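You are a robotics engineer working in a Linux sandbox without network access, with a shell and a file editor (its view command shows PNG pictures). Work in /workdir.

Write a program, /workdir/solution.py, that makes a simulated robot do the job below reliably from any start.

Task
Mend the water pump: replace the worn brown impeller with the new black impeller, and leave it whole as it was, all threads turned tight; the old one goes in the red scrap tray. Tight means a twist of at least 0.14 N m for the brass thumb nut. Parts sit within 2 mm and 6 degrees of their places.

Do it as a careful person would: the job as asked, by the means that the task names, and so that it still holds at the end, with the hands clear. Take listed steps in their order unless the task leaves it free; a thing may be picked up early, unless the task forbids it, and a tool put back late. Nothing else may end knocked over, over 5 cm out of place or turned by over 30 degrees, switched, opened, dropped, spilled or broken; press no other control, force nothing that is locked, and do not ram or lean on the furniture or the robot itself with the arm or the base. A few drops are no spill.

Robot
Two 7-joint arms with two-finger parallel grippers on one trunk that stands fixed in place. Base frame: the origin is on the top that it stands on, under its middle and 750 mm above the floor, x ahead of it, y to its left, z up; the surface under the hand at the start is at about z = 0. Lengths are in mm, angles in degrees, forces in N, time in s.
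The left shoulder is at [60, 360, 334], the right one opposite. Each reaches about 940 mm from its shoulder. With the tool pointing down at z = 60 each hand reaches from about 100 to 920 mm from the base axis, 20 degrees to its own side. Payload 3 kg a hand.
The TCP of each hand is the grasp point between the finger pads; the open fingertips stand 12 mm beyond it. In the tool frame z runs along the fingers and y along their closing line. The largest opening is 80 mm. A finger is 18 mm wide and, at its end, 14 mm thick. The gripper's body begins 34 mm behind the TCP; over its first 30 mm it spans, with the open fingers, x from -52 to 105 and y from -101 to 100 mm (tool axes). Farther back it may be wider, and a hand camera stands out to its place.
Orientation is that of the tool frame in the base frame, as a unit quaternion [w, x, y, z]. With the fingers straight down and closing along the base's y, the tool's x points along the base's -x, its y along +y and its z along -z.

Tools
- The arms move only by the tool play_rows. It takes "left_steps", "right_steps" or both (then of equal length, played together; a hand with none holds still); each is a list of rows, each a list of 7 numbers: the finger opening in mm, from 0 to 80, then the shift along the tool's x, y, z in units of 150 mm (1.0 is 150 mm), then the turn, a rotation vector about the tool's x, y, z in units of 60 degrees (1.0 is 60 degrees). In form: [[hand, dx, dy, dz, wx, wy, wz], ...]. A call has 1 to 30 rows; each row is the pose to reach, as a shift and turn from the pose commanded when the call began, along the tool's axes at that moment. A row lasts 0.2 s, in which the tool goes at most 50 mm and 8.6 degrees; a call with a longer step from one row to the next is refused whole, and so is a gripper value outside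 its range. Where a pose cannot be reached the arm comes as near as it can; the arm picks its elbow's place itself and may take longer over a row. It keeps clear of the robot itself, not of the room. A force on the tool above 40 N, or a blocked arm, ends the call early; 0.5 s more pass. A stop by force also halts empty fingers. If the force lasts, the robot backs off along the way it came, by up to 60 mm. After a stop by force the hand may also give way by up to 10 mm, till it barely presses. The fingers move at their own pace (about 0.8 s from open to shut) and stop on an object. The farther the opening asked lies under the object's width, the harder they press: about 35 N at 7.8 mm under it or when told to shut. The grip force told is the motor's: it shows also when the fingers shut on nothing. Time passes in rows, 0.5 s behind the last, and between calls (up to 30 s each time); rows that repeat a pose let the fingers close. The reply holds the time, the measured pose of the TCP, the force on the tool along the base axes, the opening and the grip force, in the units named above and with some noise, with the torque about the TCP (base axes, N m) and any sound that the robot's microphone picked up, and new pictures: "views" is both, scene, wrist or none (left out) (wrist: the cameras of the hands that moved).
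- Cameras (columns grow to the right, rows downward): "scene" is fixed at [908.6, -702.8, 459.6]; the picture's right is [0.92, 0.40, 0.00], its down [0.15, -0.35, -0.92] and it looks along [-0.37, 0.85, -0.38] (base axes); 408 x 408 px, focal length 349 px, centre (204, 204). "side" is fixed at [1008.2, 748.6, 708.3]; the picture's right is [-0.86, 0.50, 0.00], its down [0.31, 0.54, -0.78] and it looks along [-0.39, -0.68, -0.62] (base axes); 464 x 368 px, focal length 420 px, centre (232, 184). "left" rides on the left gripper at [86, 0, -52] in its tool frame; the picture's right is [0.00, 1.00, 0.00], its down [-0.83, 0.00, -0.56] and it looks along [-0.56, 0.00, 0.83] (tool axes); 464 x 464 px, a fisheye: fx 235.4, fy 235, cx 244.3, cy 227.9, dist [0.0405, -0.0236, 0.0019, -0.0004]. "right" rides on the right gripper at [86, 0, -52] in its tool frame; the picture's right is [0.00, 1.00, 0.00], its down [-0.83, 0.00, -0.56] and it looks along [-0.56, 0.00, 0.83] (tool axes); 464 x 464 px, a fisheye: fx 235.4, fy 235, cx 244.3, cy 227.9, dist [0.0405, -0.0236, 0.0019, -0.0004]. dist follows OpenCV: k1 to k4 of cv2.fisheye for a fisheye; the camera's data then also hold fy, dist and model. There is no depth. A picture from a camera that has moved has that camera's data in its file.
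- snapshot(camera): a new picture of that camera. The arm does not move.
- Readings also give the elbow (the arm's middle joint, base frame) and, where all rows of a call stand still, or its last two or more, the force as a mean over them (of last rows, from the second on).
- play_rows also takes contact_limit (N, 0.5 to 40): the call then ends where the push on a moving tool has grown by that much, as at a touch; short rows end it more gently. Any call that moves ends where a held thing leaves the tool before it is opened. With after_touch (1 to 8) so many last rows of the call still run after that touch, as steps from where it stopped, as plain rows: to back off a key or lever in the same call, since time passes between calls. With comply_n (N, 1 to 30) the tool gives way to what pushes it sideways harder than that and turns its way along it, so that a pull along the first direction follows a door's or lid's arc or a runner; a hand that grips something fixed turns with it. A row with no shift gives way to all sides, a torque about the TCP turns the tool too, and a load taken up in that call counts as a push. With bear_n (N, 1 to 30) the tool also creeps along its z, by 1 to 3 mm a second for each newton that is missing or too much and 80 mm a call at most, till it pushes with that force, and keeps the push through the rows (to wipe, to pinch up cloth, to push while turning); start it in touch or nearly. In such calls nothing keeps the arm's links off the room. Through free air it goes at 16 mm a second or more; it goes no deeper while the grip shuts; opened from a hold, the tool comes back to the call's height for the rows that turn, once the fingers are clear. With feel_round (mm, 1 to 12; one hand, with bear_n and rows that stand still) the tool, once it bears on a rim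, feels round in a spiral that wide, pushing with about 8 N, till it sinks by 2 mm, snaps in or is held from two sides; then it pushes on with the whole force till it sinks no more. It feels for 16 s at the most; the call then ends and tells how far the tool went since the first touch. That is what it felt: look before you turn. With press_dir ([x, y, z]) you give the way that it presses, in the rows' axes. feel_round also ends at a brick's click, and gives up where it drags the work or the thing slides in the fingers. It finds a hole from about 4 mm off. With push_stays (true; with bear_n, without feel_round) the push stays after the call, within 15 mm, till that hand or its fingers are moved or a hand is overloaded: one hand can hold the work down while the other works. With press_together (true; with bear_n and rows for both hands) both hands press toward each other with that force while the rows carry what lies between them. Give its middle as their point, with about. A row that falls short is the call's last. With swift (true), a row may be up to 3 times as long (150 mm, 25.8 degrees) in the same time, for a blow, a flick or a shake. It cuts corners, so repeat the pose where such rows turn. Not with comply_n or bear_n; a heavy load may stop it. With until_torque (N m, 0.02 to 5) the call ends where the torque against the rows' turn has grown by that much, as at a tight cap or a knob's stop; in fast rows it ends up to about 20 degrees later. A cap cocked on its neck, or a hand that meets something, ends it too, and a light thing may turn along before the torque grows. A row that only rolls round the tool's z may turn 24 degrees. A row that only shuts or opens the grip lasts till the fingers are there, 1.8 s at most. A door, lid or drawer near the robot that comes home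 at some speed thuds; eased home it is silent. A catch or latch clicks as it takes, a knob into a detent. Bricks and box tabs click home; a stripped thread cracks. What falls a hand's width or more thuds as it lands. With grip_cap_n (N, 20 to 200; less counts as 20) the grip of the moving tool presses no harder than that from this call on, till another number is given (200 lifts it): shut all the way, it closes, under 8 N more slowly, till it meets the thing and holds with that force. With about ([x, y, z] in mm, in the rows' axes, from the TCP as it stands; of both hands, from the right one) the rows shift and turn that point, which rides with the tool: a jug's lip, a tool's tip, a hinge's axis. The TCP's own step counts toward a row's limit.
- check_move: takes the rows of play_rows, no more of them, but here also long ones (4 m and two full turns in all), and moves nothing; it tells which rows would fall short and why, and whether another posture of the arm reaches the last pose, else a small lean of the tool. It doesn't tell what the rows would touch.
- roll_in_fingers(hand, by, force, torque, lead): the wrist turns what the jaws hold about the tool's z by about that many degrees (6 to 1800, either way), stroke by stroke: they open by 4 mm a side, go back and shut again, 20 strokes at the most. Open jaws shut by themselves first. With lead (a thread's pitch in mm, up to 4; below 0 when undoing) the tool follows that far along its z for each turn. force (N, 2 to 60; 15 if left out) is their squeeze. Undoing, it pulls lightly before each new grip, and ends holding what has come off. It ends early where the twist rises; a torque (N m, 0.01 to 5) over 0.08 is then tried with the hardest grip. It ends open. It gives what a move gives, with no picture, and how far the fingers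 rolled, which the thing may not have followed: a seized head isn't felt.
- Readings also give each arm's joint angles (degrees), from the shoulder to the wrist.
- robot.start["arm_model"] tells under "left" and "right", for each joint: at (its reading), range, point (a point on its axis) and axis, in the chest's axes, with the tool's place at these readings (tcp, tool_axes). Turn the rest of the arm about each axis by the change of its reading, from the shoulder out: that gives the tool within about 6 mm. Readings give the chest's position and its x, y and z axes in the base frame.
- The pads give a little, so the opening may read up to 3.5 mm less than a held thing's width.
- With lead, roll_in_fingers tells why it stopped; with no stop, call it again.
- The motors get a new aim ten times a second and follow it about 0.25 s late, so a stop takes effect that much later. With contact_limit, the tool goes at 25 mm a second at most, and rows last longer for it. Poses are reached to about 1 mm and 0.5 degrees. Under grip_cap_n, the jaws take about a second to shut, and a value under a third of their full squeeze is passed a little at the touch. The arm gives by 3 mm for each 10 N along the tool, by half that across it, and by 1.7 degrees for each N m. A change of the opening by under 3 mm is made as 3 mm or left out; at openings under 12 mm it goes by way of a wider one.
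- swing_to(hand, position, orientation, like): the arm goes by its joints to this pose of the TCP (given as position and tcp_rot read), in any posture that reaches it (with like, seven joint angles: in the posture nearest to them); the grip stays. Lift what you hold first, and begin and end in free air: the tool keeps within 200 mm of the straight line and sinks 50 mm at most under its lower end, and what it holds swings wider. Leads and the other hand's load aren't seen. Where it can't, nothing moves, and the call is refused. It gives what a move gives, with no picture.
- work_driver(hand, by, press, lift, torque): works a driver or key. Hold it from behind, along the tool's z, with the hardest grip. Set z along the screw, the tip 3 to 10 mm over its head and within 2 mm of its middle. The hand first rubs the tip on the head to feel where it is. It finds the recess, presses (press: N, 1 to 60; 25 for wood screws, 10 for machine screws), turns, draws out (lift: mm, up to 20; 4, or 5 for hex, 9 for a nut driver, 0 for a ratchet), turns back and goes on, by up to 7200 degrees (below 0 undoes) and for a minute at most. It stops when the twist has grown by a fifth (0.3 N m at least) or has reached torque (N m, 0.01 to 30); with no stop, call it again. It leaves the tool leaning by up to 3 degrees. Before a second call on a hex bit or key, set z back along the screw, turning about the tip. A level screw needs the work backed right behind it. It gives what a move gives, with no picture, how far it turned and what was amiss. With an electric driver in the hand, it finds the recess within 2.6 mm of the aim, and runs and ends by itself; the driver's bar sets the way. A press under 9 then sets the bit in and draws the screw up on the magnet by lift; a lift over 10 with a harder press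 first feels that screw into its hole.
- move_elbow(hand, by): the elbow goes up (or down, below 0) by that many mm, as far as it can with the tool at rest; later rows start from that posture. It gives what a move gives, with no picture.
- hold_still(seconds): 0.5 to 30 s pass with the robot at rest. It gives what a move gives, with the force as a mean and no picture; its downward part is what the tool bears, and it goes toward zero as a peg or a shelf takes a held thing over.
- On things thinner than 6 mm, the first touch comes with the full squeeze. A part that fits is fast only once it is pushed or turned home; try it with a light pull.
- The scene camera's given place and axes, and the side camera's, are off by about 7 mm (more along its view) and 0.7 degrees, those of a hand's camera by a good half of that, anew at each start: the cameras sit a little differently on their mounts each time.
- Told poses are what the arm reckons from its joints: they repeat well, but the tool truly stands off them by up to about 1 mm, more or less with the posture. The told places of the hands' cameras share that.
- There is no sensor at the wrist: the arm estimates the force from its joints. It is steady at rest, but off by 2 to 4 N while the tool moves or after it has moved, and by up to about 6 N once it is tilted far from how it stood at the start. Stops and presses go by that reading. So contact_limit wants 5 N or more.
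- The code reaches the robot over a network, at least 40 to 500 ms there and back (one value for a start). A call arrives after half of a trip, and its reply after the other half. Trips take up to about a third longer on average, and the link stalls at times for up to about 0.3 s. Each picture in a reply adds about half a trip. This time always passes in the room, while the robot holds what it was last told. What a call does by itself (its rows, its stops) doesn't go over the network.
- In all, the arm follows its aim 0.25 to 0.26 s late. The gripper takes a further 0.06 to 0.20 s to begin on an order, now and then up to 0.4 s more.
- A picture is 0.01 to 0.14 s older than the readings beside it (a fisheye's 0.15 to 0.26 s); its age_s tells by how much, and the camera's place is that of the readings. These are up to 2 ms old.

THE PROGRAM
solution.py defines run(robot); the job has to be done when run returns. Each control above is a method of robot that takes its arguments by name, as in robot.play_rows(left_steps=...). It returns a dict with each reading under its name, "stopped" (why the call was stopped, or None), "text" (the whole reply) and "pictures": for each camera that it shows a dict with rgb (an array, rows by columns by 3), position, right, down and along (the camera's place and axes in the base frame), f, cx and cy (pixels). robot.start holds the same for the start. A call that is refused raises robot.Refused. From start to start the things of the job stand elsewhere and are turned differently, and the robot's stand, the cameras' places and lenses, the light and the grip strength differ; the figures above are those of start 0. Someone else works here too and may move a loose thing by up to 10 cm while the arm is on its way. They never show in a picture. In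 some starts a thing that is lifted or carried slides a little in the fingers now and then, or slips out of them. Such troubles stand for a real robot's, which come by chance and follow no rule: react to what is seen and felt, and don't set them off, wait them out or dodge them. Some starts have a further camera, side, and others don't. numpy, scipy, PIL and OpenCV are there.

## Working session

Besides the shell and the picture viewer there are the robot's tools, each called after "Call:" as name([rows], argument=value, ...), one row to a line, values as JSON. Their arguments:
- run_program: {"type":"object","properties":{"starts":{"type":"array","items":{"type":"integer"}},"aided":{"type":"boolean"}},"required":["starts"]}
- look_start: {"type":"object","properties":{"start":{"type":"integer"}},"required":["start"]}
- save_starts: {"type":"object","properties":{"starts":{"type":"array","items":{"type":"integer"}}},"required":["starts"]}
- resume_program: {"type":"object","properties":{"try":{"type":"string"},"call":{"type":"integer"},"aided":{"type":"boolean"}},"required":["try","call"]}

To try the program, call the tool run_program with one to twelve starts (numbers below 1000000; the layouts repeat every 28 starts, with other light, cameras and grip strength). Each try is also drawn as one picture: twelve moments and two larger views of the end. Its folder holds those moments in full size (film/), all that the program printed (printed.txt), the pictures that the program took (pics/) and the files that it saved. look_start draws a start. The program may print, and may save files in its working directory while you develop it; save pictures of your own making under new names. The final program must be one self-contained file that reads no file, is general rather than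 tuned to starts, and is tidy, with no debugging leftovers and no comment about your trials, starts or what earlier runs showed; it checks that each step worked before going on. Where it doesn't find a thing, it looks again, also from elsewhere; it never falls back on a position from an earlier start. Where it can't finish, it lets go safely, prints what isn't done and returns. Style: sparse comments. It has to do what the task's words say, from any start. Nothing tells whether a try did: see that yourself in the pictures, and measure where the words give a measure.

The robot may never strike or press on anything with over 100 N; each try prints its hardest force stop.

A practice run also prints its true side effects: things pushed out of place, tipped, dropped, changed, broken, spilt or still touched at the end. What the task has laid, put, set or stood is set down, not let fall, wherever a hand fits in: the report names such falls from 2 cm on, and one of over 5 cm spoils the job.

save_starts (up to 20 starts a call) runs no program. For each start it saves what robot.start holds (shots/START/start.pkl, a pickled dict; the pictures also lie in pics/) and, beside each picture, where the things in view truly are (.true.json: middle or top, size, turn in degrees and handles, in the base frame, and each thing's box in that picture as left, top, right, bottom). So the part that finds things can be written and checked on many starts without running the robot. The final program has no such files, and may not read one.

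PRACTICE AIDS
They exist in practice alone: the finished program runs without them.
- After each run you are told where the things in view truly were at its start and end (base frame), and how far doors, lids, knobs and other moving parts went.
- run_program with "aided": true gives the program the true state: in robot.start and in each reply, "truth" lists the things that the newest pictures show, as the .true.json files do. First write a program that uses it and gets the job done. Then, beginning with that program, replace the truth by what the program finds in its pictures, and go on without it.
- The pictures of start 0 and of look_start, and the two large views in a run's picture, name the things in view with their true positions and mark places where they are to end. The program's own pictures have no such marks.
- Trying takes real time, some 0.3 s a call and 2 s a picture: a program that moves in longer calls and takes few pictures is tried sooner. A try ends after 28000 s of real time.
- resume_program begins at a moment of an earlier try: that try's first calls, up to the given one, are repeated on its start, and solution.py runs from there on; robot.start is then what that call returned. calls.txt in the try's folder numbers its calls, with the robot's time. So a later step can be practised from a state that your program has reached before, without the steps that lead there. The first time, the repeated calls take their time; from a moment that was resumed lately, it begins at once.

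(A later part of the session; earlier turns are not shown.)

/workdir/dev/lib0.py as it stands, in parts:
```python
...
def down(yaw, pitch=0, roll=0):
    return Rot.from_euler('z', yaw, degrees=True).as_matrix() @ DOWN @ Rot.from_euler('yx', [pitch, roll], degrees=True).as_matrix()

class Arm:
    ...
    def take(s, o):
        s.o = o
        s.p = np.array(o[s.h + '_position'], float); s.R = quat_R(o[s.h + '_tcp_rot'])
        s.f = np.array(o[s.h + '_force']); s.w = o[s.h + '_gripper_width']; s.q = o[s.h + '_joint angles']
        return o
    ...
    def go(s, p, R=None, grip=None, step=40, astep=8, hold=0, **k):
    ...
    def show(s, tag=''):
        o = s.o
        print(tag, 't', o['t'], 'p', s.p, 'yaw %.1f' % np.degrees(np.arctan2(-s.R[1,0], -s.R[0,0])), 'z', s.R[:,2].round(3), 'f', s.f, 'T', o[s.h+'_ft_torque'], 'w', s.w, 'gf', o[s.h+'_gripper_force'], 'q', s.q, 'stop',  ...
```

View /workdir/tmp/a.png

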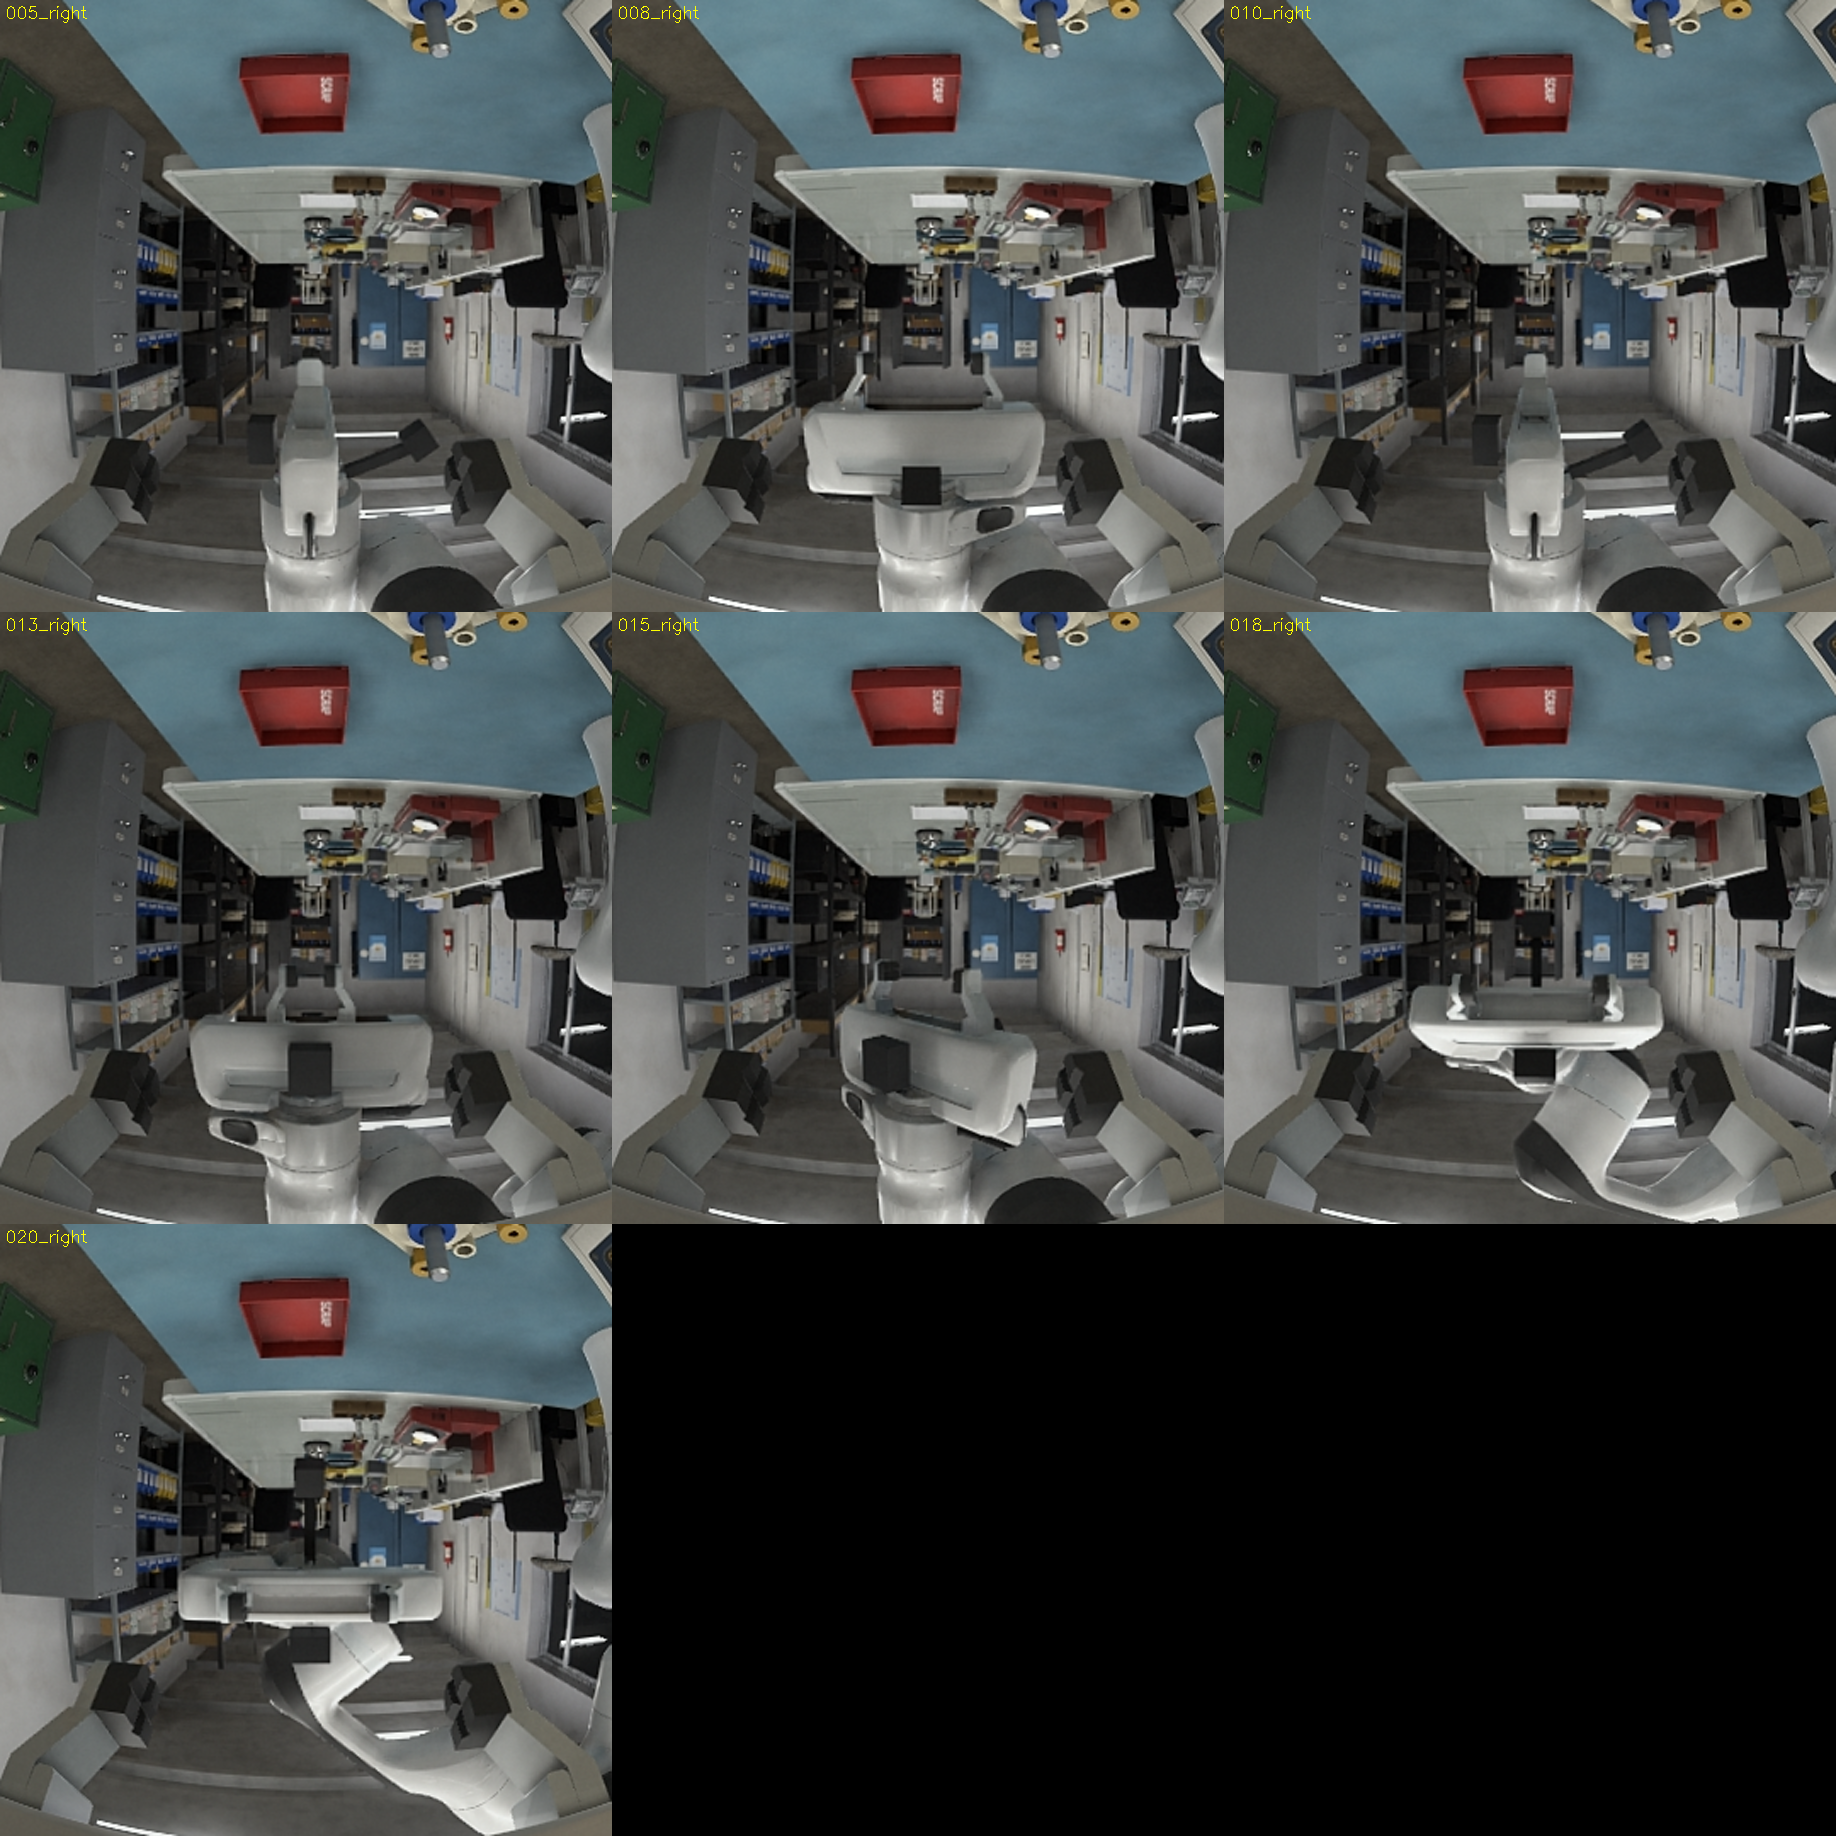

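```bash
cd /workdir; cat > vis.py <<'E'
import numpy as np, cv2, json
def load(f):
    c=json.load(open(f[:-4]+'.json')); c={k:(np.array(v) if isinstance(v,list) else v) for k,v in c.items()}
    c['rgb']=cv2.imread(f)[:,:,::-1].copy(); return c
def project(c,P):
    d=np.asarray(P,float)-c['position']
    x,y,z=d@c['right'],d@c['down'],d@c['along']
    if 'dist' in c:
        r=np.hypot(x,y)+1e-9; t=np.arctan2(r,z); k=c['dist']; t2=t*t
        s=t*(1+t2*(k[0]+t2*(k[1]+t2*(k[2]+t2*k[3]))))/r
        return np.stack([c['cx']+c['f']*x*s,c['cy']+c['fy']*y*s],-1)
    return np.stack([c['cx']+c['f']*x/z,c['cy']+c['f']*y/z],-1)
def ortho(c,o,u,v,ur,vr,res,off=0.5,grid=10):
    U,V=np.meshgrid(np.arange(ur[0],ur[1],res),np.arange(vr[0],vr[1],res))
    P=np.asarray(o,float)+U[...,None]*np.asarray(u,float)+V[...,None]*np.asarray(v,float)
    q=(project(c,P)-off).astype(np.float32)
    im=cv2.remap(c['rgb'],q[...,0],q[...,1],cv2.INTER_CUBIC)
    if grid:
        ov=im.copy()
        for a in range(int(np.ceil(ur[0]/grid))*grid,int(ur[1]),grid):
            x=int(round((a-ur[0])/res)); cv2.line(ov,(x,0),(x,im.shape[0]),(255,0,0) if a==0 else (0,255,0),1)
        for a in range(int(np.ceil(vr[0]/grid))*grid,int(vr[1]),grid):
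            x=int(round((a-vr[0])/res)); cv2.line(ov,(0,x),(im.shape[1],x),(255,0,0) if a==0 else (0,255,0),1)
        im=cv2.addWeighted(im,.75,ov,.25,0)
        for a in range(int(np.ceil(ur[0]/grid/2))*grid*2,int(ur[1]),grid*2): cv2.putText(im,str(a),(int((a-ur[0])/res)-8,12),0,.4,(255,255,0),1)
        for a in range(int(np.ceil(vr[0]/grid/2))*grid*2,int(vr[1]),grid*2): cv2.putText(im,str(a),(2,int((a-vr[0])/res)+4),0,.4,(255,255,0),1)
    return im
def save(f,im): cv2.imwrite(f,np.ascontiguousarray(im[:,:,::-1]))
def gam(im,g=.6): return (255*(im/255.)**g).astype(np.uint8)
E
python3 -c "
from vis import *
P='runs/004_start0/pics/'
a=ortho(load(P+'010_right.png'),[519.6,260.3,330.3],[-1,0,0],[0,0,-1],(-80,120),(-150,30),.25)
b=ortho(load(P+'013_right.png'),[520.3,259.7,330.1],[-1,0,0],[0,0,-1],(-110,110),(-150,30),.25)
save('tmp/a.png',gam(np.hstack([a,b])))
"
```

```text
(no output)
```

View /workdir/tmp/a.png

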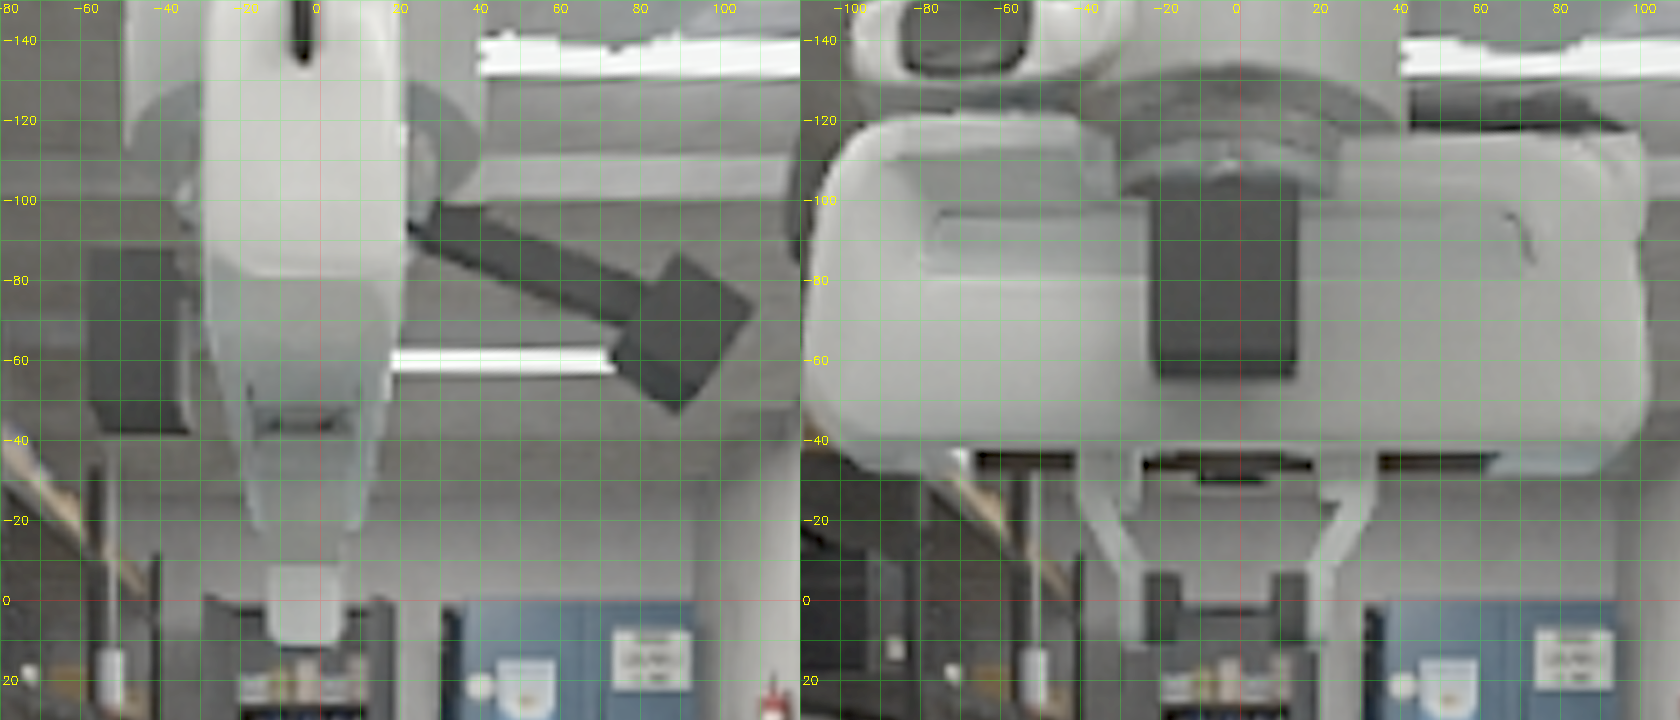

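```bash
cd /workdir; cat > dev/e3.py <<'E'
def run(robot):
    a = Arm(robot, 'right'); l = Arm(robot, 'left')
    np.set_printoptions(suppress=True, precision=2)
    def nuts(o): 
        for t in o.get('truth', []):
            if 'nut' in t['name']: print('    ', t['centre'], t['yaw'], t['tilt'])
    def snap(tag):
        a.show(tag); o = robot.snapshot(camera='right'); nuts(o); return o
    N = np.array([504., 134, 0])
    a.go(N + [0, 0, 150], down(-35), grip=34); a.go(N + [0, 0, 150], down(-35))
    a.go(N + [0, 0, 90], down(-35)); a.go(N + [0, 0, 90], down(-35)); snap('above')
    a.go(N + [0, 0, 71], down(-35), contact_limit=8); snap('down')
    a.go(a.p, grip=0); a.show('shut'); a.take(robot.hold_still(seconds=1)); snap('shut')
    for by in (-40, -60, -120, -360, -720, -720, -720):
        t0 = time.time()
        o = a.take(robot.roll_in_fingers(hand='right', by=by, force=30, lead=-1.0))
        print(by, time.time() - t0, [l for l in o['text'].split('\n') if not l.startswith(('left', 'right_', 'chest'))], [k for k in o if not k.startswith(('left', 'right_', 'chest'))])
        snap('rolled')
        if a.w < 25: break
E
cat dev/lib0.py dev/e3.py > solution.py
```

```text
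(no output)
```

Call:
run_program(starts=[0], aided=true)

```text
start 0: the program ran to its end; ended at 90 s after 24 calls; force stops 0; side effects: none; picture: runs/005_start0/film.png
truly, at the start (base frame, mm): water pump base middle [440.0, 137.0, 63.0], turned 139.0 degrees; black impeller middle [695.0, -199.0, 20.0], turned -130.0 degrees; cream pump housing middle [440.0, 137.0, 59.0], turned 139.0 degrees; blue slinger ring middle [440.0, 137.0, 81.0], turned 139.0 degrees; brass thumb nut middle [451.0, 74.0, 59.0], turned 139.0 degrees; brass thumb nut middle [376.0, 139.0, 59.0], turned 139.0 degrees; brass thumb nut middle [504.0, 134.0, 59.0], turned 139.0 degrees; brass thumb nut middle [428.0, 200.0, 59.0], turned 139.0 degrees; red scrap tray top [538.0, 387.0, 4.0], turned 91.0 degrees; red scrap tray middle [538.0, 387.0, 15.0], turned 91.0 degrees; pump board middle [445.0, -200.0, 5.0], turned 90.0 degrees; water pump leaflet middle [183.0, -18.0, 133.0], turned 88.0 degrees; used spark plug middle [426.0, 745.0, 45.0], turned 0.0 degrees; used spark plug middle [390.0, 745.0, 45.0], turned 0.0 degrees; spark plug block middle [426.0, 745.0, 15.0], turned 0.0 degrees; new part board middle [648.0, -199.0, 11.0], turned 88.0 degrees
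truly, at the end (base frame, mm): water pump base middle [426.0, 126.0, 63.0], turned 152.0 degrees; black impeller middle [695.0, -199.0, 20.0], turned -130.0 degrees; cream pump housing middle [426.0, 126.0, 59.0], turned 152.0 degrees; blue slinger ring middle [425.0, 125.0, 81.0], turned 153.0 degrees; brass thumb nut middle [451.0, 67.0, 59.0], turned 152.0 degrees; brass thumb nut middle [363.0, 114.0, 59.0], turned 152.0 degrees; brass thumb nut middle [489.0, 137.0, 60.0], turned -113.0 degrees; brass thumb nut middle [401.0, 184.0, 59.0], turned 152.0 degrees; red scrap tray top [538.0, 387.0, 4.0], turned 91.0 degrees; red scrap tray middle [538.0, 387.0, 15.0], turned 91.0 degrees; water pump leaflet middle [183.0, -18.0, 133.0], turned 88.0 degrees; pump board middle [445.0, -200.0, 5.0], turned 90.0 degrees; new part board middle [648.0, -199.0, 11.0], turned 88.0 degrees; used spark plug middle [426.0, 745.0, 45.0], turned 0.0 degrees; used spark plug middle [390.0, 745.0, 45.0], turned 0.0 degrees; spark plug block middle [426.0, 745.0, 15.0], turned 0.0 degrees
 about 2.11 N m
     [450.0, 72.0, 59.0] 141.0 0
     [372.0, 135.0, 59.0] 141.0 0
     [500.0, 135.0, 60.0] -133.0 0
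     [422.0, 197.0, 59.0] 141.0 0
-360 29.350998163223267 ['t: 50.9', 'fingers rolled: -5.0', 'strokes: 2', 'stopped: it turns too hard, or the strokes slip, at about 2.28 N m'] ['stopped', 'text', 't', 'fingers rolled', 'strokes', 'truth', 'pictures']
rolled t 50.9 p [499.7 137.8  70.7] yaw 73.8 z [-0.01 -0.1  -0.99] f [ 2.1  2.4 -0.2] T [-0.23, 0.26, 0.04] w 31.8 gf 0.1 q [31.7, 44.7, 20.2, 94.4, -22.9, 49.9, -11.0] stop it turns too hard, or the strokes slip, at about 2.28 N m
     [450.0, 72.0, 59.0] 143.0 0
     [370.0, 131.0, 59.0] 143.0 0
     [498.0, 136.0, 60.0] -128.0 0
     [418.0, 195.0, 59.0] 143.0 0
-720 25.18910527229309 ['t: 63.6', 'fingers rolled: -6.0', 'strokes: 2', 'stopped: it turns too hard, or the strokes slip, at about 1.98 N m'] ['stopped', 'text', 't', 'fingers rolled', 'strokes', 'truth', 'pictures']
rolled t 63.6 p [496.2 139.3  70.3] yaw 79.2 z [-0.02 -0.13 -0.99] f [ 2.   2.1 -0.2] T [-0.2, 0.19, 0.09] w 31.8 gf 0.1 q [32.3, 45.4, 20.6, 92.8, -23.9, 52.8, -15.3] stop it turns too hard, or the strokes slip, at about 1.98 N m
     [450.0, 70.0, 59.0] 146.0 0
     [367.0, 125.0, 59.0] 146.0 0
     [494.0, 137.0, 60.0] -122.0 0
     [411.0, 192.0, 59.0] 146.0 0
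-720 27.688842296600342 ['t: 76.4', 'fingers rolled: -6.0', 'strokes: 2', 'stopped: it turns too hard, or the strokes slip, at about 2.12 N m'] ['stopped', 'text', 't', 'fingers rolled', 'strokes', 'truth', 'pictures']
rolled t 76.4 p [492.5 141.3  70.6] yaw 85.0 z [-0.02 -0.16 -0.99] f [-0.5  0.6  0.1] T [-0.09, -0.1, -0.04] w 31.8 gf 0.0 q [32.8, 46.0, 21.0, 91.6, -25.0, 55.2, -19.9] stop it turns too hard, or the strokes slip, at about 2.12 N m
     [451.0, 68.0, 59.0] 150.0 0
     [364.0, 118.0, 59.0] 150.0 0
     [491.0, 137.0, 60.0] -117.0 0
     [405.0, 187.0, 59.0] 150.0 0
-720 36.708081007003784 ['t: 89.2', 'fingers rolled: -5.0', 'strokes: 2', 'stopped: it turns too hard, or the strokes slip, at about 2.24 N m'] ['stopped', 'text', 't', 'fingers rolled', 'strokes', 'truth', 'pictures']
rolled t 89.2 p [489.7 141.9  70.8] yaw 89.4 z [-0.02 -0.2  -0.98] f [ 0.1 -1.6 -0.2] T [0.19, -0.02, -0.02] w 31.8 gf 0.1 q [33.6, 46.6, 21.0, 90.1, -26.0, 57.9, -23.3] stop it turns too hard, or the strokes slip, at about 2.24 N m
     [451.0, 67.0, 59.0] 152.0 0
     [363.0, 114.0, 59.0] 152.0 0
     [489.0, 137.0, 60.0] -113.0 0
     [401.0, 184.0, 59.0] 152.0 0
```

```bash
cd /workdir; cat runs/005_start0/printed.txt
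```

```text
above t 5.7 p [504.2 134.2  90.7] yaw -35.4 z [ 0.  0. -1.] f [ 0.8  0.2 -0.4] T [0.0, 0.15, -0.03] w 33.9 gf 0.1 q [43.4, 38.4, 5.1, 100.4, -4.8, 41.4, 86.4] stop None
     [451.0, 74.0, 59.0] 139.0 0
     [376.0, 139.0, 59.0] 139.0 0
     [504.0, 134.0, 59.0] 139.0 0
     [428.0, 200.0, 59.0] 139.0 0
down t 7.8 p [504.4 133.2  70.5] yaw -34.9 z [ 0.  0. -1.] f [ 2.5 -0.7  2.4] T [0.03, 0.23, 0.1] w 33.9 gf 0.2 q [43.4, 40.6, 4.9, 100.0, -5.1, 39.6, 85.9] stop None
     [451.0, 74.0, 59.0] 139.0 0
     [376.0, 139.0, 59.0] 139.0 0
     [504.0, 134.0, 59.0] 139.0 0
     [428.0, 200.0, 59.0] 139.0 0
shut t 9.8 p [504.4 133.3  70.6] yaw -34.9 z [ 0.  0. -1.] f [ 3.1 -0.1  2.3] T [0.03, 0.25, 0.09] w 21.0 gf 35.0 q [43.4, 40.5, 4.9, 100.0, -5.1, 39.7, 86.0] stop None
shut t 11.7 p [504.4 133.3  70.6] yaw -34.9 z [ 0.  0. -1.] f [3.1 0.  2.3] T [0.02, 0.24, 0.1] w 21.0 gf 35.1 q [43.4, 40.5, 5.0, 100.0, -5.1, 39.7, 86.0] stop None
     [451.0, 74.0, 59.0] 139.0 0
     [376.0, 139.0, 59.0] 139.0 0
     [504.0, 134.0, 59.0] 139.0 0
     [428.0, 200.0, 59.0] 139.0 0
-40 13.43318796157837 ['t: 17.9', 'fingers rolled: -40.0', 'strokes: 1'] ['stopped', 'text', 't', 'fingers rolled', 'strokes', 'truth', 'pictures']
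rolled t 17.9 p [504.5 134.   70.8] yaw 5.2 z [ 0.  0. -1.] f [1.8 1.3 0.1] T [-0.26, 0.26, 0.03] w 33.0 gf 0.1 q [38.0, 41.1, 10.9, 99.7, -11.2, 40.2, 49.7] stop None
     [451.0, 74.0, 59.0] 139.0 0
     [376.0, 139.0, 59.0] 139.0 0
     [504.0, 134.0, 60.0] 179.0 0
     [428.0, 200.0, 59.0] 139.0 0
-60 21.09378218650818 ['t: 25.4', 'fingers rolled: -60.0', 'strokes: 1'] ['stopped', 'text', 't', 'fingers rolled', 'strokes', 'truth', 'pictures']
rolled t 25.4 p [504.2 134.1  70.9] yaw 64.8 z [ 0. -0. -1.] f [-0.6 -0.5  2.4] T [0.07, 0.07, 0.07] w 33.0 gf 0.0 q [29.7, 42.8, 20.2, 99.2, -20.8, 41.8, -4.2] stop None
     [451.0, 74.0, 59.0] 139.0 0
     [376.0, 139.0, 59.0] 139.0 0
     [504.0, 134.0, 60.0] -122.0 0
     [428.0, 200.0, 59.0] 139.0 0
-120 37.59079933166504 ['t: 38.0', 'fingers rolled: -4.0', 'strokes: 2', 'stopped: it turns too hard, or the strokes slip, at about 2.11 N m'] ['stopped', 'text', 't', 'fingers rolled', 'strokes', 'truth', 'pictures']
rolled t 38.0 p [502.  135.9  70.9] yaw 69.0 z [-0.   -0.05 -1.  ] f [-1.4 -0.2 -0.5] T [-0.1, -0.09, -0.06] w 33.9 gf 0.1 q [30.8, 43.6, 20.1, 97.0, -21.9, 45.6, -7.1] stop it turns too hard, or the strokes slip, at about 2.11 N m
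     [450.0, 72.0, 59.0] 141.0 0
     [372.0, 135.0, 59.0] 141.0 0
     [500.0, 135.0, 60.0] -133.0 0
     [422.0, 197.0, 59.0] 141.0 0
-360 29.350998163223267 ['t: 50.9', 'fingers rolled: -5.0', 'strokes: 2', 'stopped: it turns too hard, or the strokes slip, at about 2.28 N m'] ['stopped', 'text', 't', 'fingers rolled', 'strokes', 'truth', 'pictures']
rolled t 50.9 p [499.7 137.8  70.7] yaw 73.8 z [-0.01 -0.1  -0.99] f [ 2.1  2.4 -0.2] T [-0.23, 0.26, 0.04] w 31.8 gf 0.1 q [31.7, 44.7, 20.2, 94.4, -22.9, 49.9, -11.0] stop it turns too hard, or the strokes slip, at about 2.28 N m
     [450.0, 72.0, 59.0] 143.0 0
     [370.0, 131.0, 59.0] 143.0 0
     [498.0, 136.0, 60.0] -128.0 0
     [418.0, 195.0, 59.0] 143.0 0
-720 25.18910527229309 ['t: 63.6', 'fingers rolled: -6.0', 'strokes: 2', 'stopped: it turns too hard, or the strokes slip, at about 1.98 N m'] ['stopped', 'text', 't', 'fingers rolled', 'strokes', 'truth', 'pictures']
rolled t 63.6 p [496.2 139.3  70.3] yaw 79.2 z [-0.02 -0.13 -0.99] f [ 2.   2.1 -0.2] T [-0.2, 0.19, 0.09] w 31.8 gf 0.1 q [32.3, 45.4, 20.6, 92.8, -23.9, 52.8, -15.3] stop it turns too hard, or the strokes slip, at about 1.98 N m
     [450.0, 70.0, 59.0] 146.0 0
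     [367.0, 125.0, 59.0] 146.0 0
     [494.0, 137.0, 60.0] -122.0 0
     [411.0, 192.0, 59.0] 146.0 0
-720 27.688842296600342 ['t: 76.4', 'fingers rolled: -6.0', 'strokes: 2', 'stopped: it turns too hard, or the strokes slip, at about 2.12 N m'] ['stopped', 'text', 't', 'fingers rolled', 'strokes', 'truth', 'pictures']
rolled t 76.4 p [492.5 141.3  70.6] yaw 85.0 z [-0.02 -0.16 -0.99] f [-0.5  0.6  0.1] T [-0.09, -0.1, -0.04] w 31.8 gf 0.0 q [32.8, 46.0, 21.0, 91.6, -25.0, 55.2, -19.9] stop it turns too hard, or the strokes slip, at about 2.12 N m
     [451.0, 68.0, 59.0] 150.0 0
     [364.0, 118.0, 59.0] 150.0 0
     [491.0, 137.0, 60.0] -117.0 0
     [405.0, 187.0, 59.0] 150.0 0
-720 36.708081007003784 ['t: 89.2', 'fingers rolled: -5.0', 'strokes: 2', 'stopped: it turns too hard, or the strokes slip, at about 2.24 N m'] ['stopped', 'text', 't', 'fingers rolled', 'strokes', 'truth', 'pictures']
rolled t 89.2 p [489.7 141.9  70.8] yaw 89.4 z [-0.02 -0.2  -0.98] f [ 0.1 -1.6 -0.2] T [0.19, -0.02, -0.02] w 31.8 gf 0.1 q [33.6, 46.6, 21.0, 90.1, -26.0, 57.9, -23.3] stop it turns too hard, or the strokes slip, at about 2.24 N m
     [451.0, 67.0, 59.0] 152.0 0
     [363.0, 114.0, 59.0] 152.0 0
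     [489.0, 137.0, 60.0] -113.0 0
     [401.0, 184.0, 59.0] 152.0 0
```

```bash
cd /workdir; cat > dev/lib1.py <<'E'
import numpy as np, cv2, time
from scipy.spatial.transform import Rotation as Rot
np.set_printoptions(suppress=True, precision=2, linewidth=200)
def quat_R(q):
    return Rot.from_quat([q[1], q[2], q[3], q[0]]).as_matrix()
def R_quat(R):
    q = Rot.from_matrix(R).as_quat(); return [q[3], q[0], q[1], q[2]]
DOWN = np.diag([-1., 1, -1])
def down(yaw, pitch=0, roll=0):
    return Rot.from_euler('z', yaw, degrees=True).as_matrix() @ DOWN @ Rot.from_euler('yx', [pitch, roll], degrees=True).as_matrix()
def rv(w): return Rot.from_rotvec(np.array(w, float), degrees=True).as_matrix()
def extra(o): return [l for l in o['text'].split('\n') if not l.startswith(('left_', 'right_', 'chest', 't:', 'right joints', 'left joints'))]
class Arm:
    def __init__(s, robot, hand):
        s.r, s.h = robot, hand
        s.take(robot.start); s.grip = 80; s.sync()
    def sync(s): s.cp, s.cR = s.p.copy(), s.R.copy()
    def take(s, o):
        s.o = o
        s.p = np.array(o[s.h + '_position'], float); s.R = quat_R(o[s.h + '_tcp_rot'])
        s.f = np.array(o[s.h + '_force']); s.w = o[s.h + '_gripper_width']; s.q = o[s.h + '_joint angles']
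        s.T = np.array(o[s.h + '_ft_torque'])
        return o
    def rows(s, rows, **k):
        o = s.take(s.r.play_rows(**{s.h + '_steps': [[float(r[0])] + [float(v) / 150 for v in r[1:4]] + [float(v) / 60 for v in r[4:]] for r in rows]}, **k))
        s.grip = rows[-1][0]
        if o['stopped'] or 'bear_n' in k or 'comply_n' in k: s.sync()
        else:
            s.cp = s.cp + s.cR @ np.array(rows[-1][1:4], float); s.cR = s.cR @ rv(rows[-1][4:])
        return o
    def go(s, p=None, R=None, grip=None, step=45, astep=8.4, hold=0, **k):
        if grip is not None: s.grip = grip
        R = s.cR if R is None else R
        p = s.cp if p is None else np.array(p, float)
        d = s.cR.T @ (p - s.cp)
        w = Rot.from_matrix(s.cR.T @ R).as_rotvec(degrees=True)
        n = int(max(1, np.ceil(np.linalg.norm(d) / step), np.ceil(np.linalg.norm(w) / astep)))
        if n + hold > 30:
            fr = 25 / n
            s.go(s.cp + (p - s.cp) * fr, s.cR @ rv(w * fr), None, step, astep)
            return s.go(p, R, None, step, astep, hold, **k)
        rows = [[s.grip, *(d * i / n), *(w * i / n)] for i in range(1, n + 1)]
        return s.rows(rows + [rows[-1]] * hold, **k)
    def show(s, tag=''):
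        o = s.o
        print(tag, 't', o['t'], 'p', s.p, 'e', s.p - s.cp, Rot.from_matrix(s.R @ s.cR.T).as_rotvec(degrees=True), 'yaw %.1f' % np.degrees(np.arctan2(-s.R[0,1], s.R[1,1])), 'f', s.f, 'T', s.T, 'w', s.w, 'gf', o[s.h+'_gripper_force'], 'q7', s.q[6], extra(o))
def truth(o, key):
    for t in o.get('truth', []):
        if key in t['name'] and 'centre' in t: print('    ', t['name'], t['centre'], t['size'], t['yaw'], t['tilt'], t['foot_top_z'])
E
cat > dev/e4.py <<'E'
def run(robot):
    a = Arm(robot, 'right')
    def snap(tag, key='nut'):
        a.show(tag); o = robot.snapshot(camera='right'); 
        for t in o.get('truth', []):
            if key in t['name'] and np.hypot(t['centre'][0]-504, t['centre'][1]-134) < 20: print('    ', t['centre'], t['yaw'], t['tilt'])
        return o
    N = np.array([504., 134, 0])
    t0 = time.time()
    a.go(N + [0, 0, 170], down(-3), grip=30); a.show('high')
    a.go(hold=2); a.show('hold')
    for d in ([.5,0,0],[.5,0,0],[.5,0,0],[.5,0,0],[-.5,0,0],[-.5,0,0],[-.5,0,0],[-.5,0,0],[0,1,0],[0,1,0],[0,-1,0],[0,-1,0],[0,0,-1],[0,0,-1],[0,0,1],[0,0,1],[10,0,0],[-10,0,0],[0,10,0],[0,-10,0],[0,0,10],[0,0,-10]):
        a.go(a.cp + d); a.show(str(d))
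    print('real', time.time() - t0)
    a.go(N + [0, 0, 90], down(47)); a.show('above')
    a.go(N + [0, 0, 71], step=10); snap('down')
    t0 = time.time()
    for i in range(16):
        rows = [[30, 0, 0, 0, 0, 0, 0]]
        back = 1.5 if i else 0
        back -= 0.3
        rows += [[30, 0, 0, back, 0, 0, 0]]
        rows += [[30, 0, 0, back, 0, 0, 20 * j] for j in range(1, 6)]
        rows += [[0, 0, 0, back, 0, 0, 100]]
        rows += [[0, 0, 0, back - 1.5, 0, 0, 100]]
        rows += [[0, 0, 0, back - 1.5, 0, 0, 100 - 20 * j] for j in range(1, 6)]
        a.rows(rows); a.show('stroke %d' % i)
        z = a.p[2]
        a.rows([[0, 0, 0, -3, 0, 0, 0]]); a.show('   pull')
        if i % 3 == 0: snap('')
        if a.p[2] - z > 2.2: break
        a.rows([[0, 0, 0, 3, 0, 0, 0]])
    print('real', time.time() - t0)
    snap('free')
    a.go(a.cp + [0, 0, 20], step=10); snap('up')
    a.go(a.cp + [0, 0, 40], step=10); snap('up')
    a.go(N + [60, 0, 140], down(0)); snap('up')
E
cat dev/lib1.py dev/e4.py > solution.py
```

```text
(no output)
```

Call:
run_program(starts=[0,28], aided=true)

```text
start 0: the program ran to its end; ended at 156 s after 88 calls; force stops 0; side effects: none; picture: runs/006_start0/film.png
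truly, at the start (base frame, mm): water pump base middle [440.0, 137.0, 63.0], turned 139.0 degrees; black impeller middle [695.0, -199.0, 20.0], turned -130.0 degrees; cream pump housing middle [440.0, 137.0, 59.0], turned 139.0 degrees; blue slinger ring middle [440.0, 137.0, 81.0], turned 139.0 degrees; brass thumb nut middle [451.0, 74.0, 59.0], turned 139.0 degrees; brass thumb nut middle [376.0, 139.0, 59.0], turned 139.0 degrees; brass thumb nut middle [504.0, 134.0, 59.0], turned 139.0 degrees; brass thumb nut middle [428.0, 200.0, 59.0], turned 139.0 degrees; red scrap tray top [538.0, 387.0, 4.0], turned 91.0 degrees; red scrap tray middle [538.0, 387.0, 15.0], turned 91.0 degrees; pump board middle [445.0, -200.0, 5.0], turned 90.0 degrees; water pump leaflet middle [183.0, -18.0, 133.0], turned 88.0 degrees; used spark plug middle [426.0, 745.0, 45.0], turned 0.0 degrees; used spark plug middle [390.0, 745.0, 45.0], turned 0.0 degrees; spark plug block middle [426.0, 745.0, 15.0], turned 0.0 degrees; new part board middle [648.0, -199.0, 11.0], turned 88.0 degrees
truly, at the end (base frame, mm): water pump base middle [440.0, 136.0, 63.0], turned 139.0 degrees; black impeller middle [695.0, -199.0, 20.0], turned -130.0 degrees; cream pump housing middle [440.0, 136.0, 59.0], turned 139.0 degrees; blue slinger ring middle [440.0, 136.0, 81.0], turned 139.0 degrees; brass thumb nut middle [451.0, 73.0, 59.0], turned 139.0 degrees; brass thumb nut middle [376.0, 139.0, 59.0], turned 139.0 degrees; brass thumb nut middle [504.0, 133.0, 64.0], turned -66.0 degrees; brass thumb nut middle [429.0, 199.0, 59.0], turned 139.0 degrees; red scrap tray top [538.0, 387.0, 4.0], turned 91.0 degrees; red scrap tray middle [538.0, 387.0, 15.0], turned 91.0 degrees; new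 part board middle [648.0, -199.0, 11.0], turned 88.0 degrees; pump board middle [445.0, -200.0, 5.0], turned 90.0 degrees; water pump leaflet middle [183.0, -18.0, 133.0], turned 88.0 degrees; used spark plug middle [426.0, 745.0, 45.0], turned 0.0 degrees; used spark plug middle [390.0, 745.0, 45.0], turned 0.0 degrees; spark plug block middle [426.0, 745.0, 15.0], turned 0.0 degrees
0.32  0.13] yaw 47.1 f [-2.1 -1.4 -9.4] T [0.07 0.09 0.01] w 19.8 gf 34.9 q7 8.9 []
stroke 12 t 124.6 p [503.7 133.5  75.2] e [-0.3 -0.5 -1.2] [-0.26  0.01  0.18] yaw 47.2 f [-2.2  0.1 -5. ] T [-0.14  0.    0.09] w 20.7 gf 34.6 q7 8.9 []
   pull t 125.7 p [503.7 133.5  75.2] e [-0.3 -0.5 -4.2] [-0.2   0.16  0.13] yaw 47.1 f [ -1.9   1.2 -11.3] T [-0.1   0.05  0.1 ] w 20.7 gf 36.0 q7 9.0 []
 t 125.7 p [503.7 133.5  75.2] e [-0.3 -0.5 -4.2] [-0.2   0.16  0.13] yaw 47.1 f [ -1.9   1.2 -11.3] T [-0.1   0.05  0.1 ] w 20.7 gf 36.0 q7 9.0 []
     [504.0, 134.0, 63.0] -9.0 0
stroke 13 t 132.5 p [504.1 134.   75.6] e [ 0.1  0.  -1.1] [ 0.05 -0.11 -0.08] yaw 46.9 f [ 2.4  1.6 -1.9] T [-0.15  0.17  0.08] w 21.0 gf 34.8 q7 9.3 []
   pull t 133.5 p [504.1 134.   75.6] e [ 0.1  0.  -4.1] [ 0.05 -0.11 -0.08] yaw 46.9 f [ 4.6  4.3 -8.4] T [-0.13  0.14  0.07] w 21.0 gf 35.4 q7 9.3 []
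stroke 14 t 139.8 p [504.2 133.7  76.2] e [ 0.2 -0.3 -0.8] [0.   0.   0.18] yaw 47.2 f [ 0.5  0.5 -3.4] T [-0.02  0.02  0.06] w 20.7 gf 34.4 q7 8.8 []
   pull t 140.8 p [504.2 133.7  76.2] e [ 0.2 -0.3 -3.8] [0.   0.   0.03] yaw 47.0 f [ 2.6  2.6 -9.7] T [0.03 0.   0.06] w 20.7 gf 34.8 q7 9.0 []
stroke 15 t 146.4 p [504.1 133.6  76.3] e [ 0.1 -0.4 -1. ] [-0.01 -0.26  0.03] yaw 47.0 f [ 2.1 -0.5 -4.2] T [0.   0.23 0.  ] w 19.8 gf 35.7 q7 9.2 []
   pull t 147.5 p [504.1 133.6  76.3] e [ 0.1 -0.4 -4. ] [-0.01 -0.26 -0.23] yaw 46.8 f [  4.1   1.9 -10.4] T [0.04 0.19 0.  ] w 19.8 gf 35.0 q7 9.4 []
 t 147.5 p [504.1 133.6  76.3] e [ 0.1 -0.4 -4. ] [-0.01 -0.26 -0.23] yaw 46.8 f [  4.1   1.9 -10.4] T [0.04 0.19 0.  ] w 19.8 gf 35.0 q7 9.4 []
     [504.0, 134.0, 64.0] -66.0 0
real 304.8447976112366
free t 149.0 p [504.1 133.6  76.3] e [ 0.1 -0.4 -1. ] [-0.01 -0.26 -0.23] yaw 46.8 f [ 2.  -0.5 -4.6] T [-0.01  0.24 -0.01] w 19.8 gf 35.3 q7 9.4 []
     [504.0, 134.0, 64.0] -66.0 0
up t 150.9 p [501.4 132.5  87.2] e [ -2.6  -1.5 -10.1] [-0.26  0.01 -0.08] yaw 46.9 f [ 12.2  -9.3 -19.2] T [-1.08 -1.38 -0.07] w 20.1 gf 34.6 q7 9.1 []
     [504.0, 133.0, 64.0] -66.0 0
up t 152.7 p [503.6 132.5  91.4] e [0. 0. 0.] [0. 0. 0.] yaw 46.8 f [-1.1  1.4 -2.2] T [-0.29 -0.03  0.1 ] w 0.0 gf 27.3 q7 9.3 ['stopped in row 1 (right hand): the held thing left the tool; the commanded pose is now the measured one']
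     [504.0, 133.0, 64.0] -66.0 0
up t 155.2 p [564.  134.4 140.4] e [0.  0.4 0.4] [-0.11 -0.11 -0.23] yaw -0.2 f [-0.6  1.6 -0.3] T [-0.25 -0.03  0.04] w 0.0 gf 27.2 q7 46.9 []
     [504.0, 133.0, 64.0] -66.0 0

start 28: the program ran to its end; ended at 136 s after 88 calls; force stops 0; side effects: none; picture: runs/006_start28/film.png
truly, at the start (base frame, mm): water pump base middle [440.0, 137.0, 63.0], turned 139.0 degrees; black impeller middle [695.0, -199.0, 20.0], turned -130.0 degrees; cream pump housing middle [440.0, 137.0, 59.0], turned 139.0 degrees; blue slinger ring middle [440.0, 137.0, 81.0], turned 139.0 degrees; brass thumb nut middle [451.0, 74.0, 59.0], turned 139.0 degrees; brass thumb nut middle [376.0, 139.0, 59.0], turned 139.0 degrees; brass thumb nut middle [504.0, 134.0, 59.0], turned 139.0 degrees; brass thumb nut middle [428.0, 200.0, 59.0], turned 139.0 degrees; red scrap tray top [538.0, 387.0, 4.0], turned 91.0 degrees; red scrap tray middle [538.0, 387.0, 15.0], turned 91.0 degrees; new part board middle [648.0, -199.0, 11.0], turned 88.0 degrees; pump board middle [445.0, -200.0, 5.0], turned 90.0 degrees; water pump leaflet middle [183.0, -18.0, 133.0], turned 88.0 degrees
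truly, at the end (base frame, mm): water pump base middle [440.0, 137.0, 63.0], turned 139.0 degrees; black impeller middle [695.0, -199.0, 20.0], turned -130.0 degrees; cream pump housing middle [440.0, 137.0, 59.0], turned 139.0 degrees; blue slinger ring middle [440.0, 136.0, 81.0], turned 139.0 degrees; brass thumb nut middle [451.0, 74.0, 59.0], turned 139.0 degrees; brass thumb nut middle [376.0, 140.0, 59.0], turned 139.0 degrees; brass thumb nut middle [504.0, 134.0, 64.0], turned -155.0 degrees; brass thumb nut middle [428.0, 200.0, 59.0], turned 139.0 degrees; red scrap tray top [538.0, 387.0, 4.0], turned 91.0 degrees; red scrap tray middle [538.0, 387.0, 15.0], turned 91.0 degrees; new part board middle [648.0, -199.0, 11.0], turned 88.0 degrees; pump board middle [445.0, -200.0, 5.0], turned 90.0 degrees; water pump leaflet middle [183.0, -18.0, 133.0], turned 88.0 degrees
503.7 133.8  75.2] e [-0.3 -0.2 -1.2] [-0.11 -0.05  0.03] yaw 47.0 f [ 0.7 -0.4 -4. ] T [-0.09  0.04  0.04] w 19.6 gf 39.9 q7 9.3 []
   pull t 109.8 p [503.7 133.7  75.2] e [-0.3 -0.3 -4.2] [-0.05  0.11  0.03] yaw 47.0 f [  3.2   3.  -10.1] T [-0.04 -0.05  0.03] w 19.6 gf 40.6 q7 9.2 []
 t 109.8 p [503.7 133.7  75.2] e [-0.3 -0.3 -4.2] [-0.05  0.11  0.03] yaw 47.0 f [  3.2   3.  -10.1] T [-0.04 -0.05  0.03] w 19.6 gf 40.6 q7 9.2 []
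     [504.0, 134.0, 63.0] -65.0 0
stroke 13 t 116.1 p [503.8 133.6  75.2] e [-0.2 -0.4 -1.5] [-0.15  0.06  0.54] yaw 47.5 f [-2.4 -3.8 -2.8] T [-0.08 -0.01  0.07] w 19.6 gf 39.9 q7 8.8 []
   pull t 116.9 p [503.8 133.6  75.3] e [-0.2 -0.4 -4.4] [-0.26  0.01  0.29] yaw 47.3 f [ -0.5  -2.1 -10.1] T [-0.02 -0.05  0.13] w 19.6 gf 40.2 q7 9.0 []
stroke 14 t 122.8 p [503.7 133.4  75.6] e [-0.3 -0.6 -1.4] [-0.26  0.01  0.18] yaw 47.2 f [-2.3 -2.5 -2.2] T [-0.18  0.05  0.08] w 19.6 gf 40.0 q7 9.1 []
   pull t 123.7 p [503.7 133.4  75.6] e [-0.3 -0.6 -4.4] [-0.11 -0.05  0.03] yaw 47.0 f [-0.5 -0.5 -9. ] T [-0.39  0.15  0.08] w 19.6 gf 39.7 q7 9.2 []
stroke 15 t 129.7 p [503.7 133.6  75.8] e [-0.3 -0.4 -1.5] [-0.05  0.11 -0.08] yaw 46.9 f [-0.2  0.  -3.8] T [ 0.   -0.03 -0.01] w 19.6 gf 40.3 q7 9.2 []
   pull t 130.5 p [503.7 133.6  75.8] e [-0.3 -0.4 -4.5] [-0.05  0.11  0.03] yaw 47.0 f [ 2.7  2.9 -9.6] T [ 0.02 -0.01  0.03] w 19.6 gf 39.8 q7 9.1 []
 t 130.5 p [503.7 133.6  75.8] e [-0.3 -0.4 -4.5] [-0.05  0.11  0.03] yaw 47.0 f [ 2.7  2.9 -9.6] T [ 0.02 -0.01  0.03] w 19.6 gf 39.8 q7 9.1 []
     [504.0, 134.0, 64.0] -155.0 0
real 272.62910413742065
free t 131.5 p [503.7 133.6  75.8] e [-0.3 -0.4 -1.5] [-0.05  0.11  0.03] yaw 47.0 f [ 1.3  1.2 -5.8] T [0.01 0.05 0.04] w 19.6 gf 39.3 q7 9.0 []
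     [504.0, 134.0, 64.0] -155.0 0
up t 133.1 p [505.1 135.4 100.5] e [0. 0. 0.] [0. 0. 0.] yaw 47.0 f [-1.5  0.1  0.6] T [ 0.06 -0.19  0.08] w 0.0 gf 30.3 q7 8.7 ['stopped in row 2 (right hand): the held thing left the tool; the commanded pose is now the measured one']
     [504.0, 134.0, 64.0] -155.0 0
up t 134.0 p [504.9 135.6 106.8] e [0. 0. 0.] [0. 0. 0.] yaw 47.1 f [ 0.5  0.7 -0.4] T [-0.15 -0.01  0.11] w 0.0 gf 30.9 q7 8.6 ['stopped in row 1 (right hand): the held thing left the tool; the commanded pose is now the measured one']
     [504.0, 134.0, 64.0] -155.0 0
up t 136.0 p [563.6 133.7 140.1] e [-0.4 -0.3  0.1] [ 0.11  0.23 -0.11] yaw -0.1 f [ 0.   0.5 -0.6] T [-0.07 -0.05  0.1 ] w 0.0 gf 31.5 q7 46.7 []
     [504.0, 134.0, 64.0] -155.0 0
```

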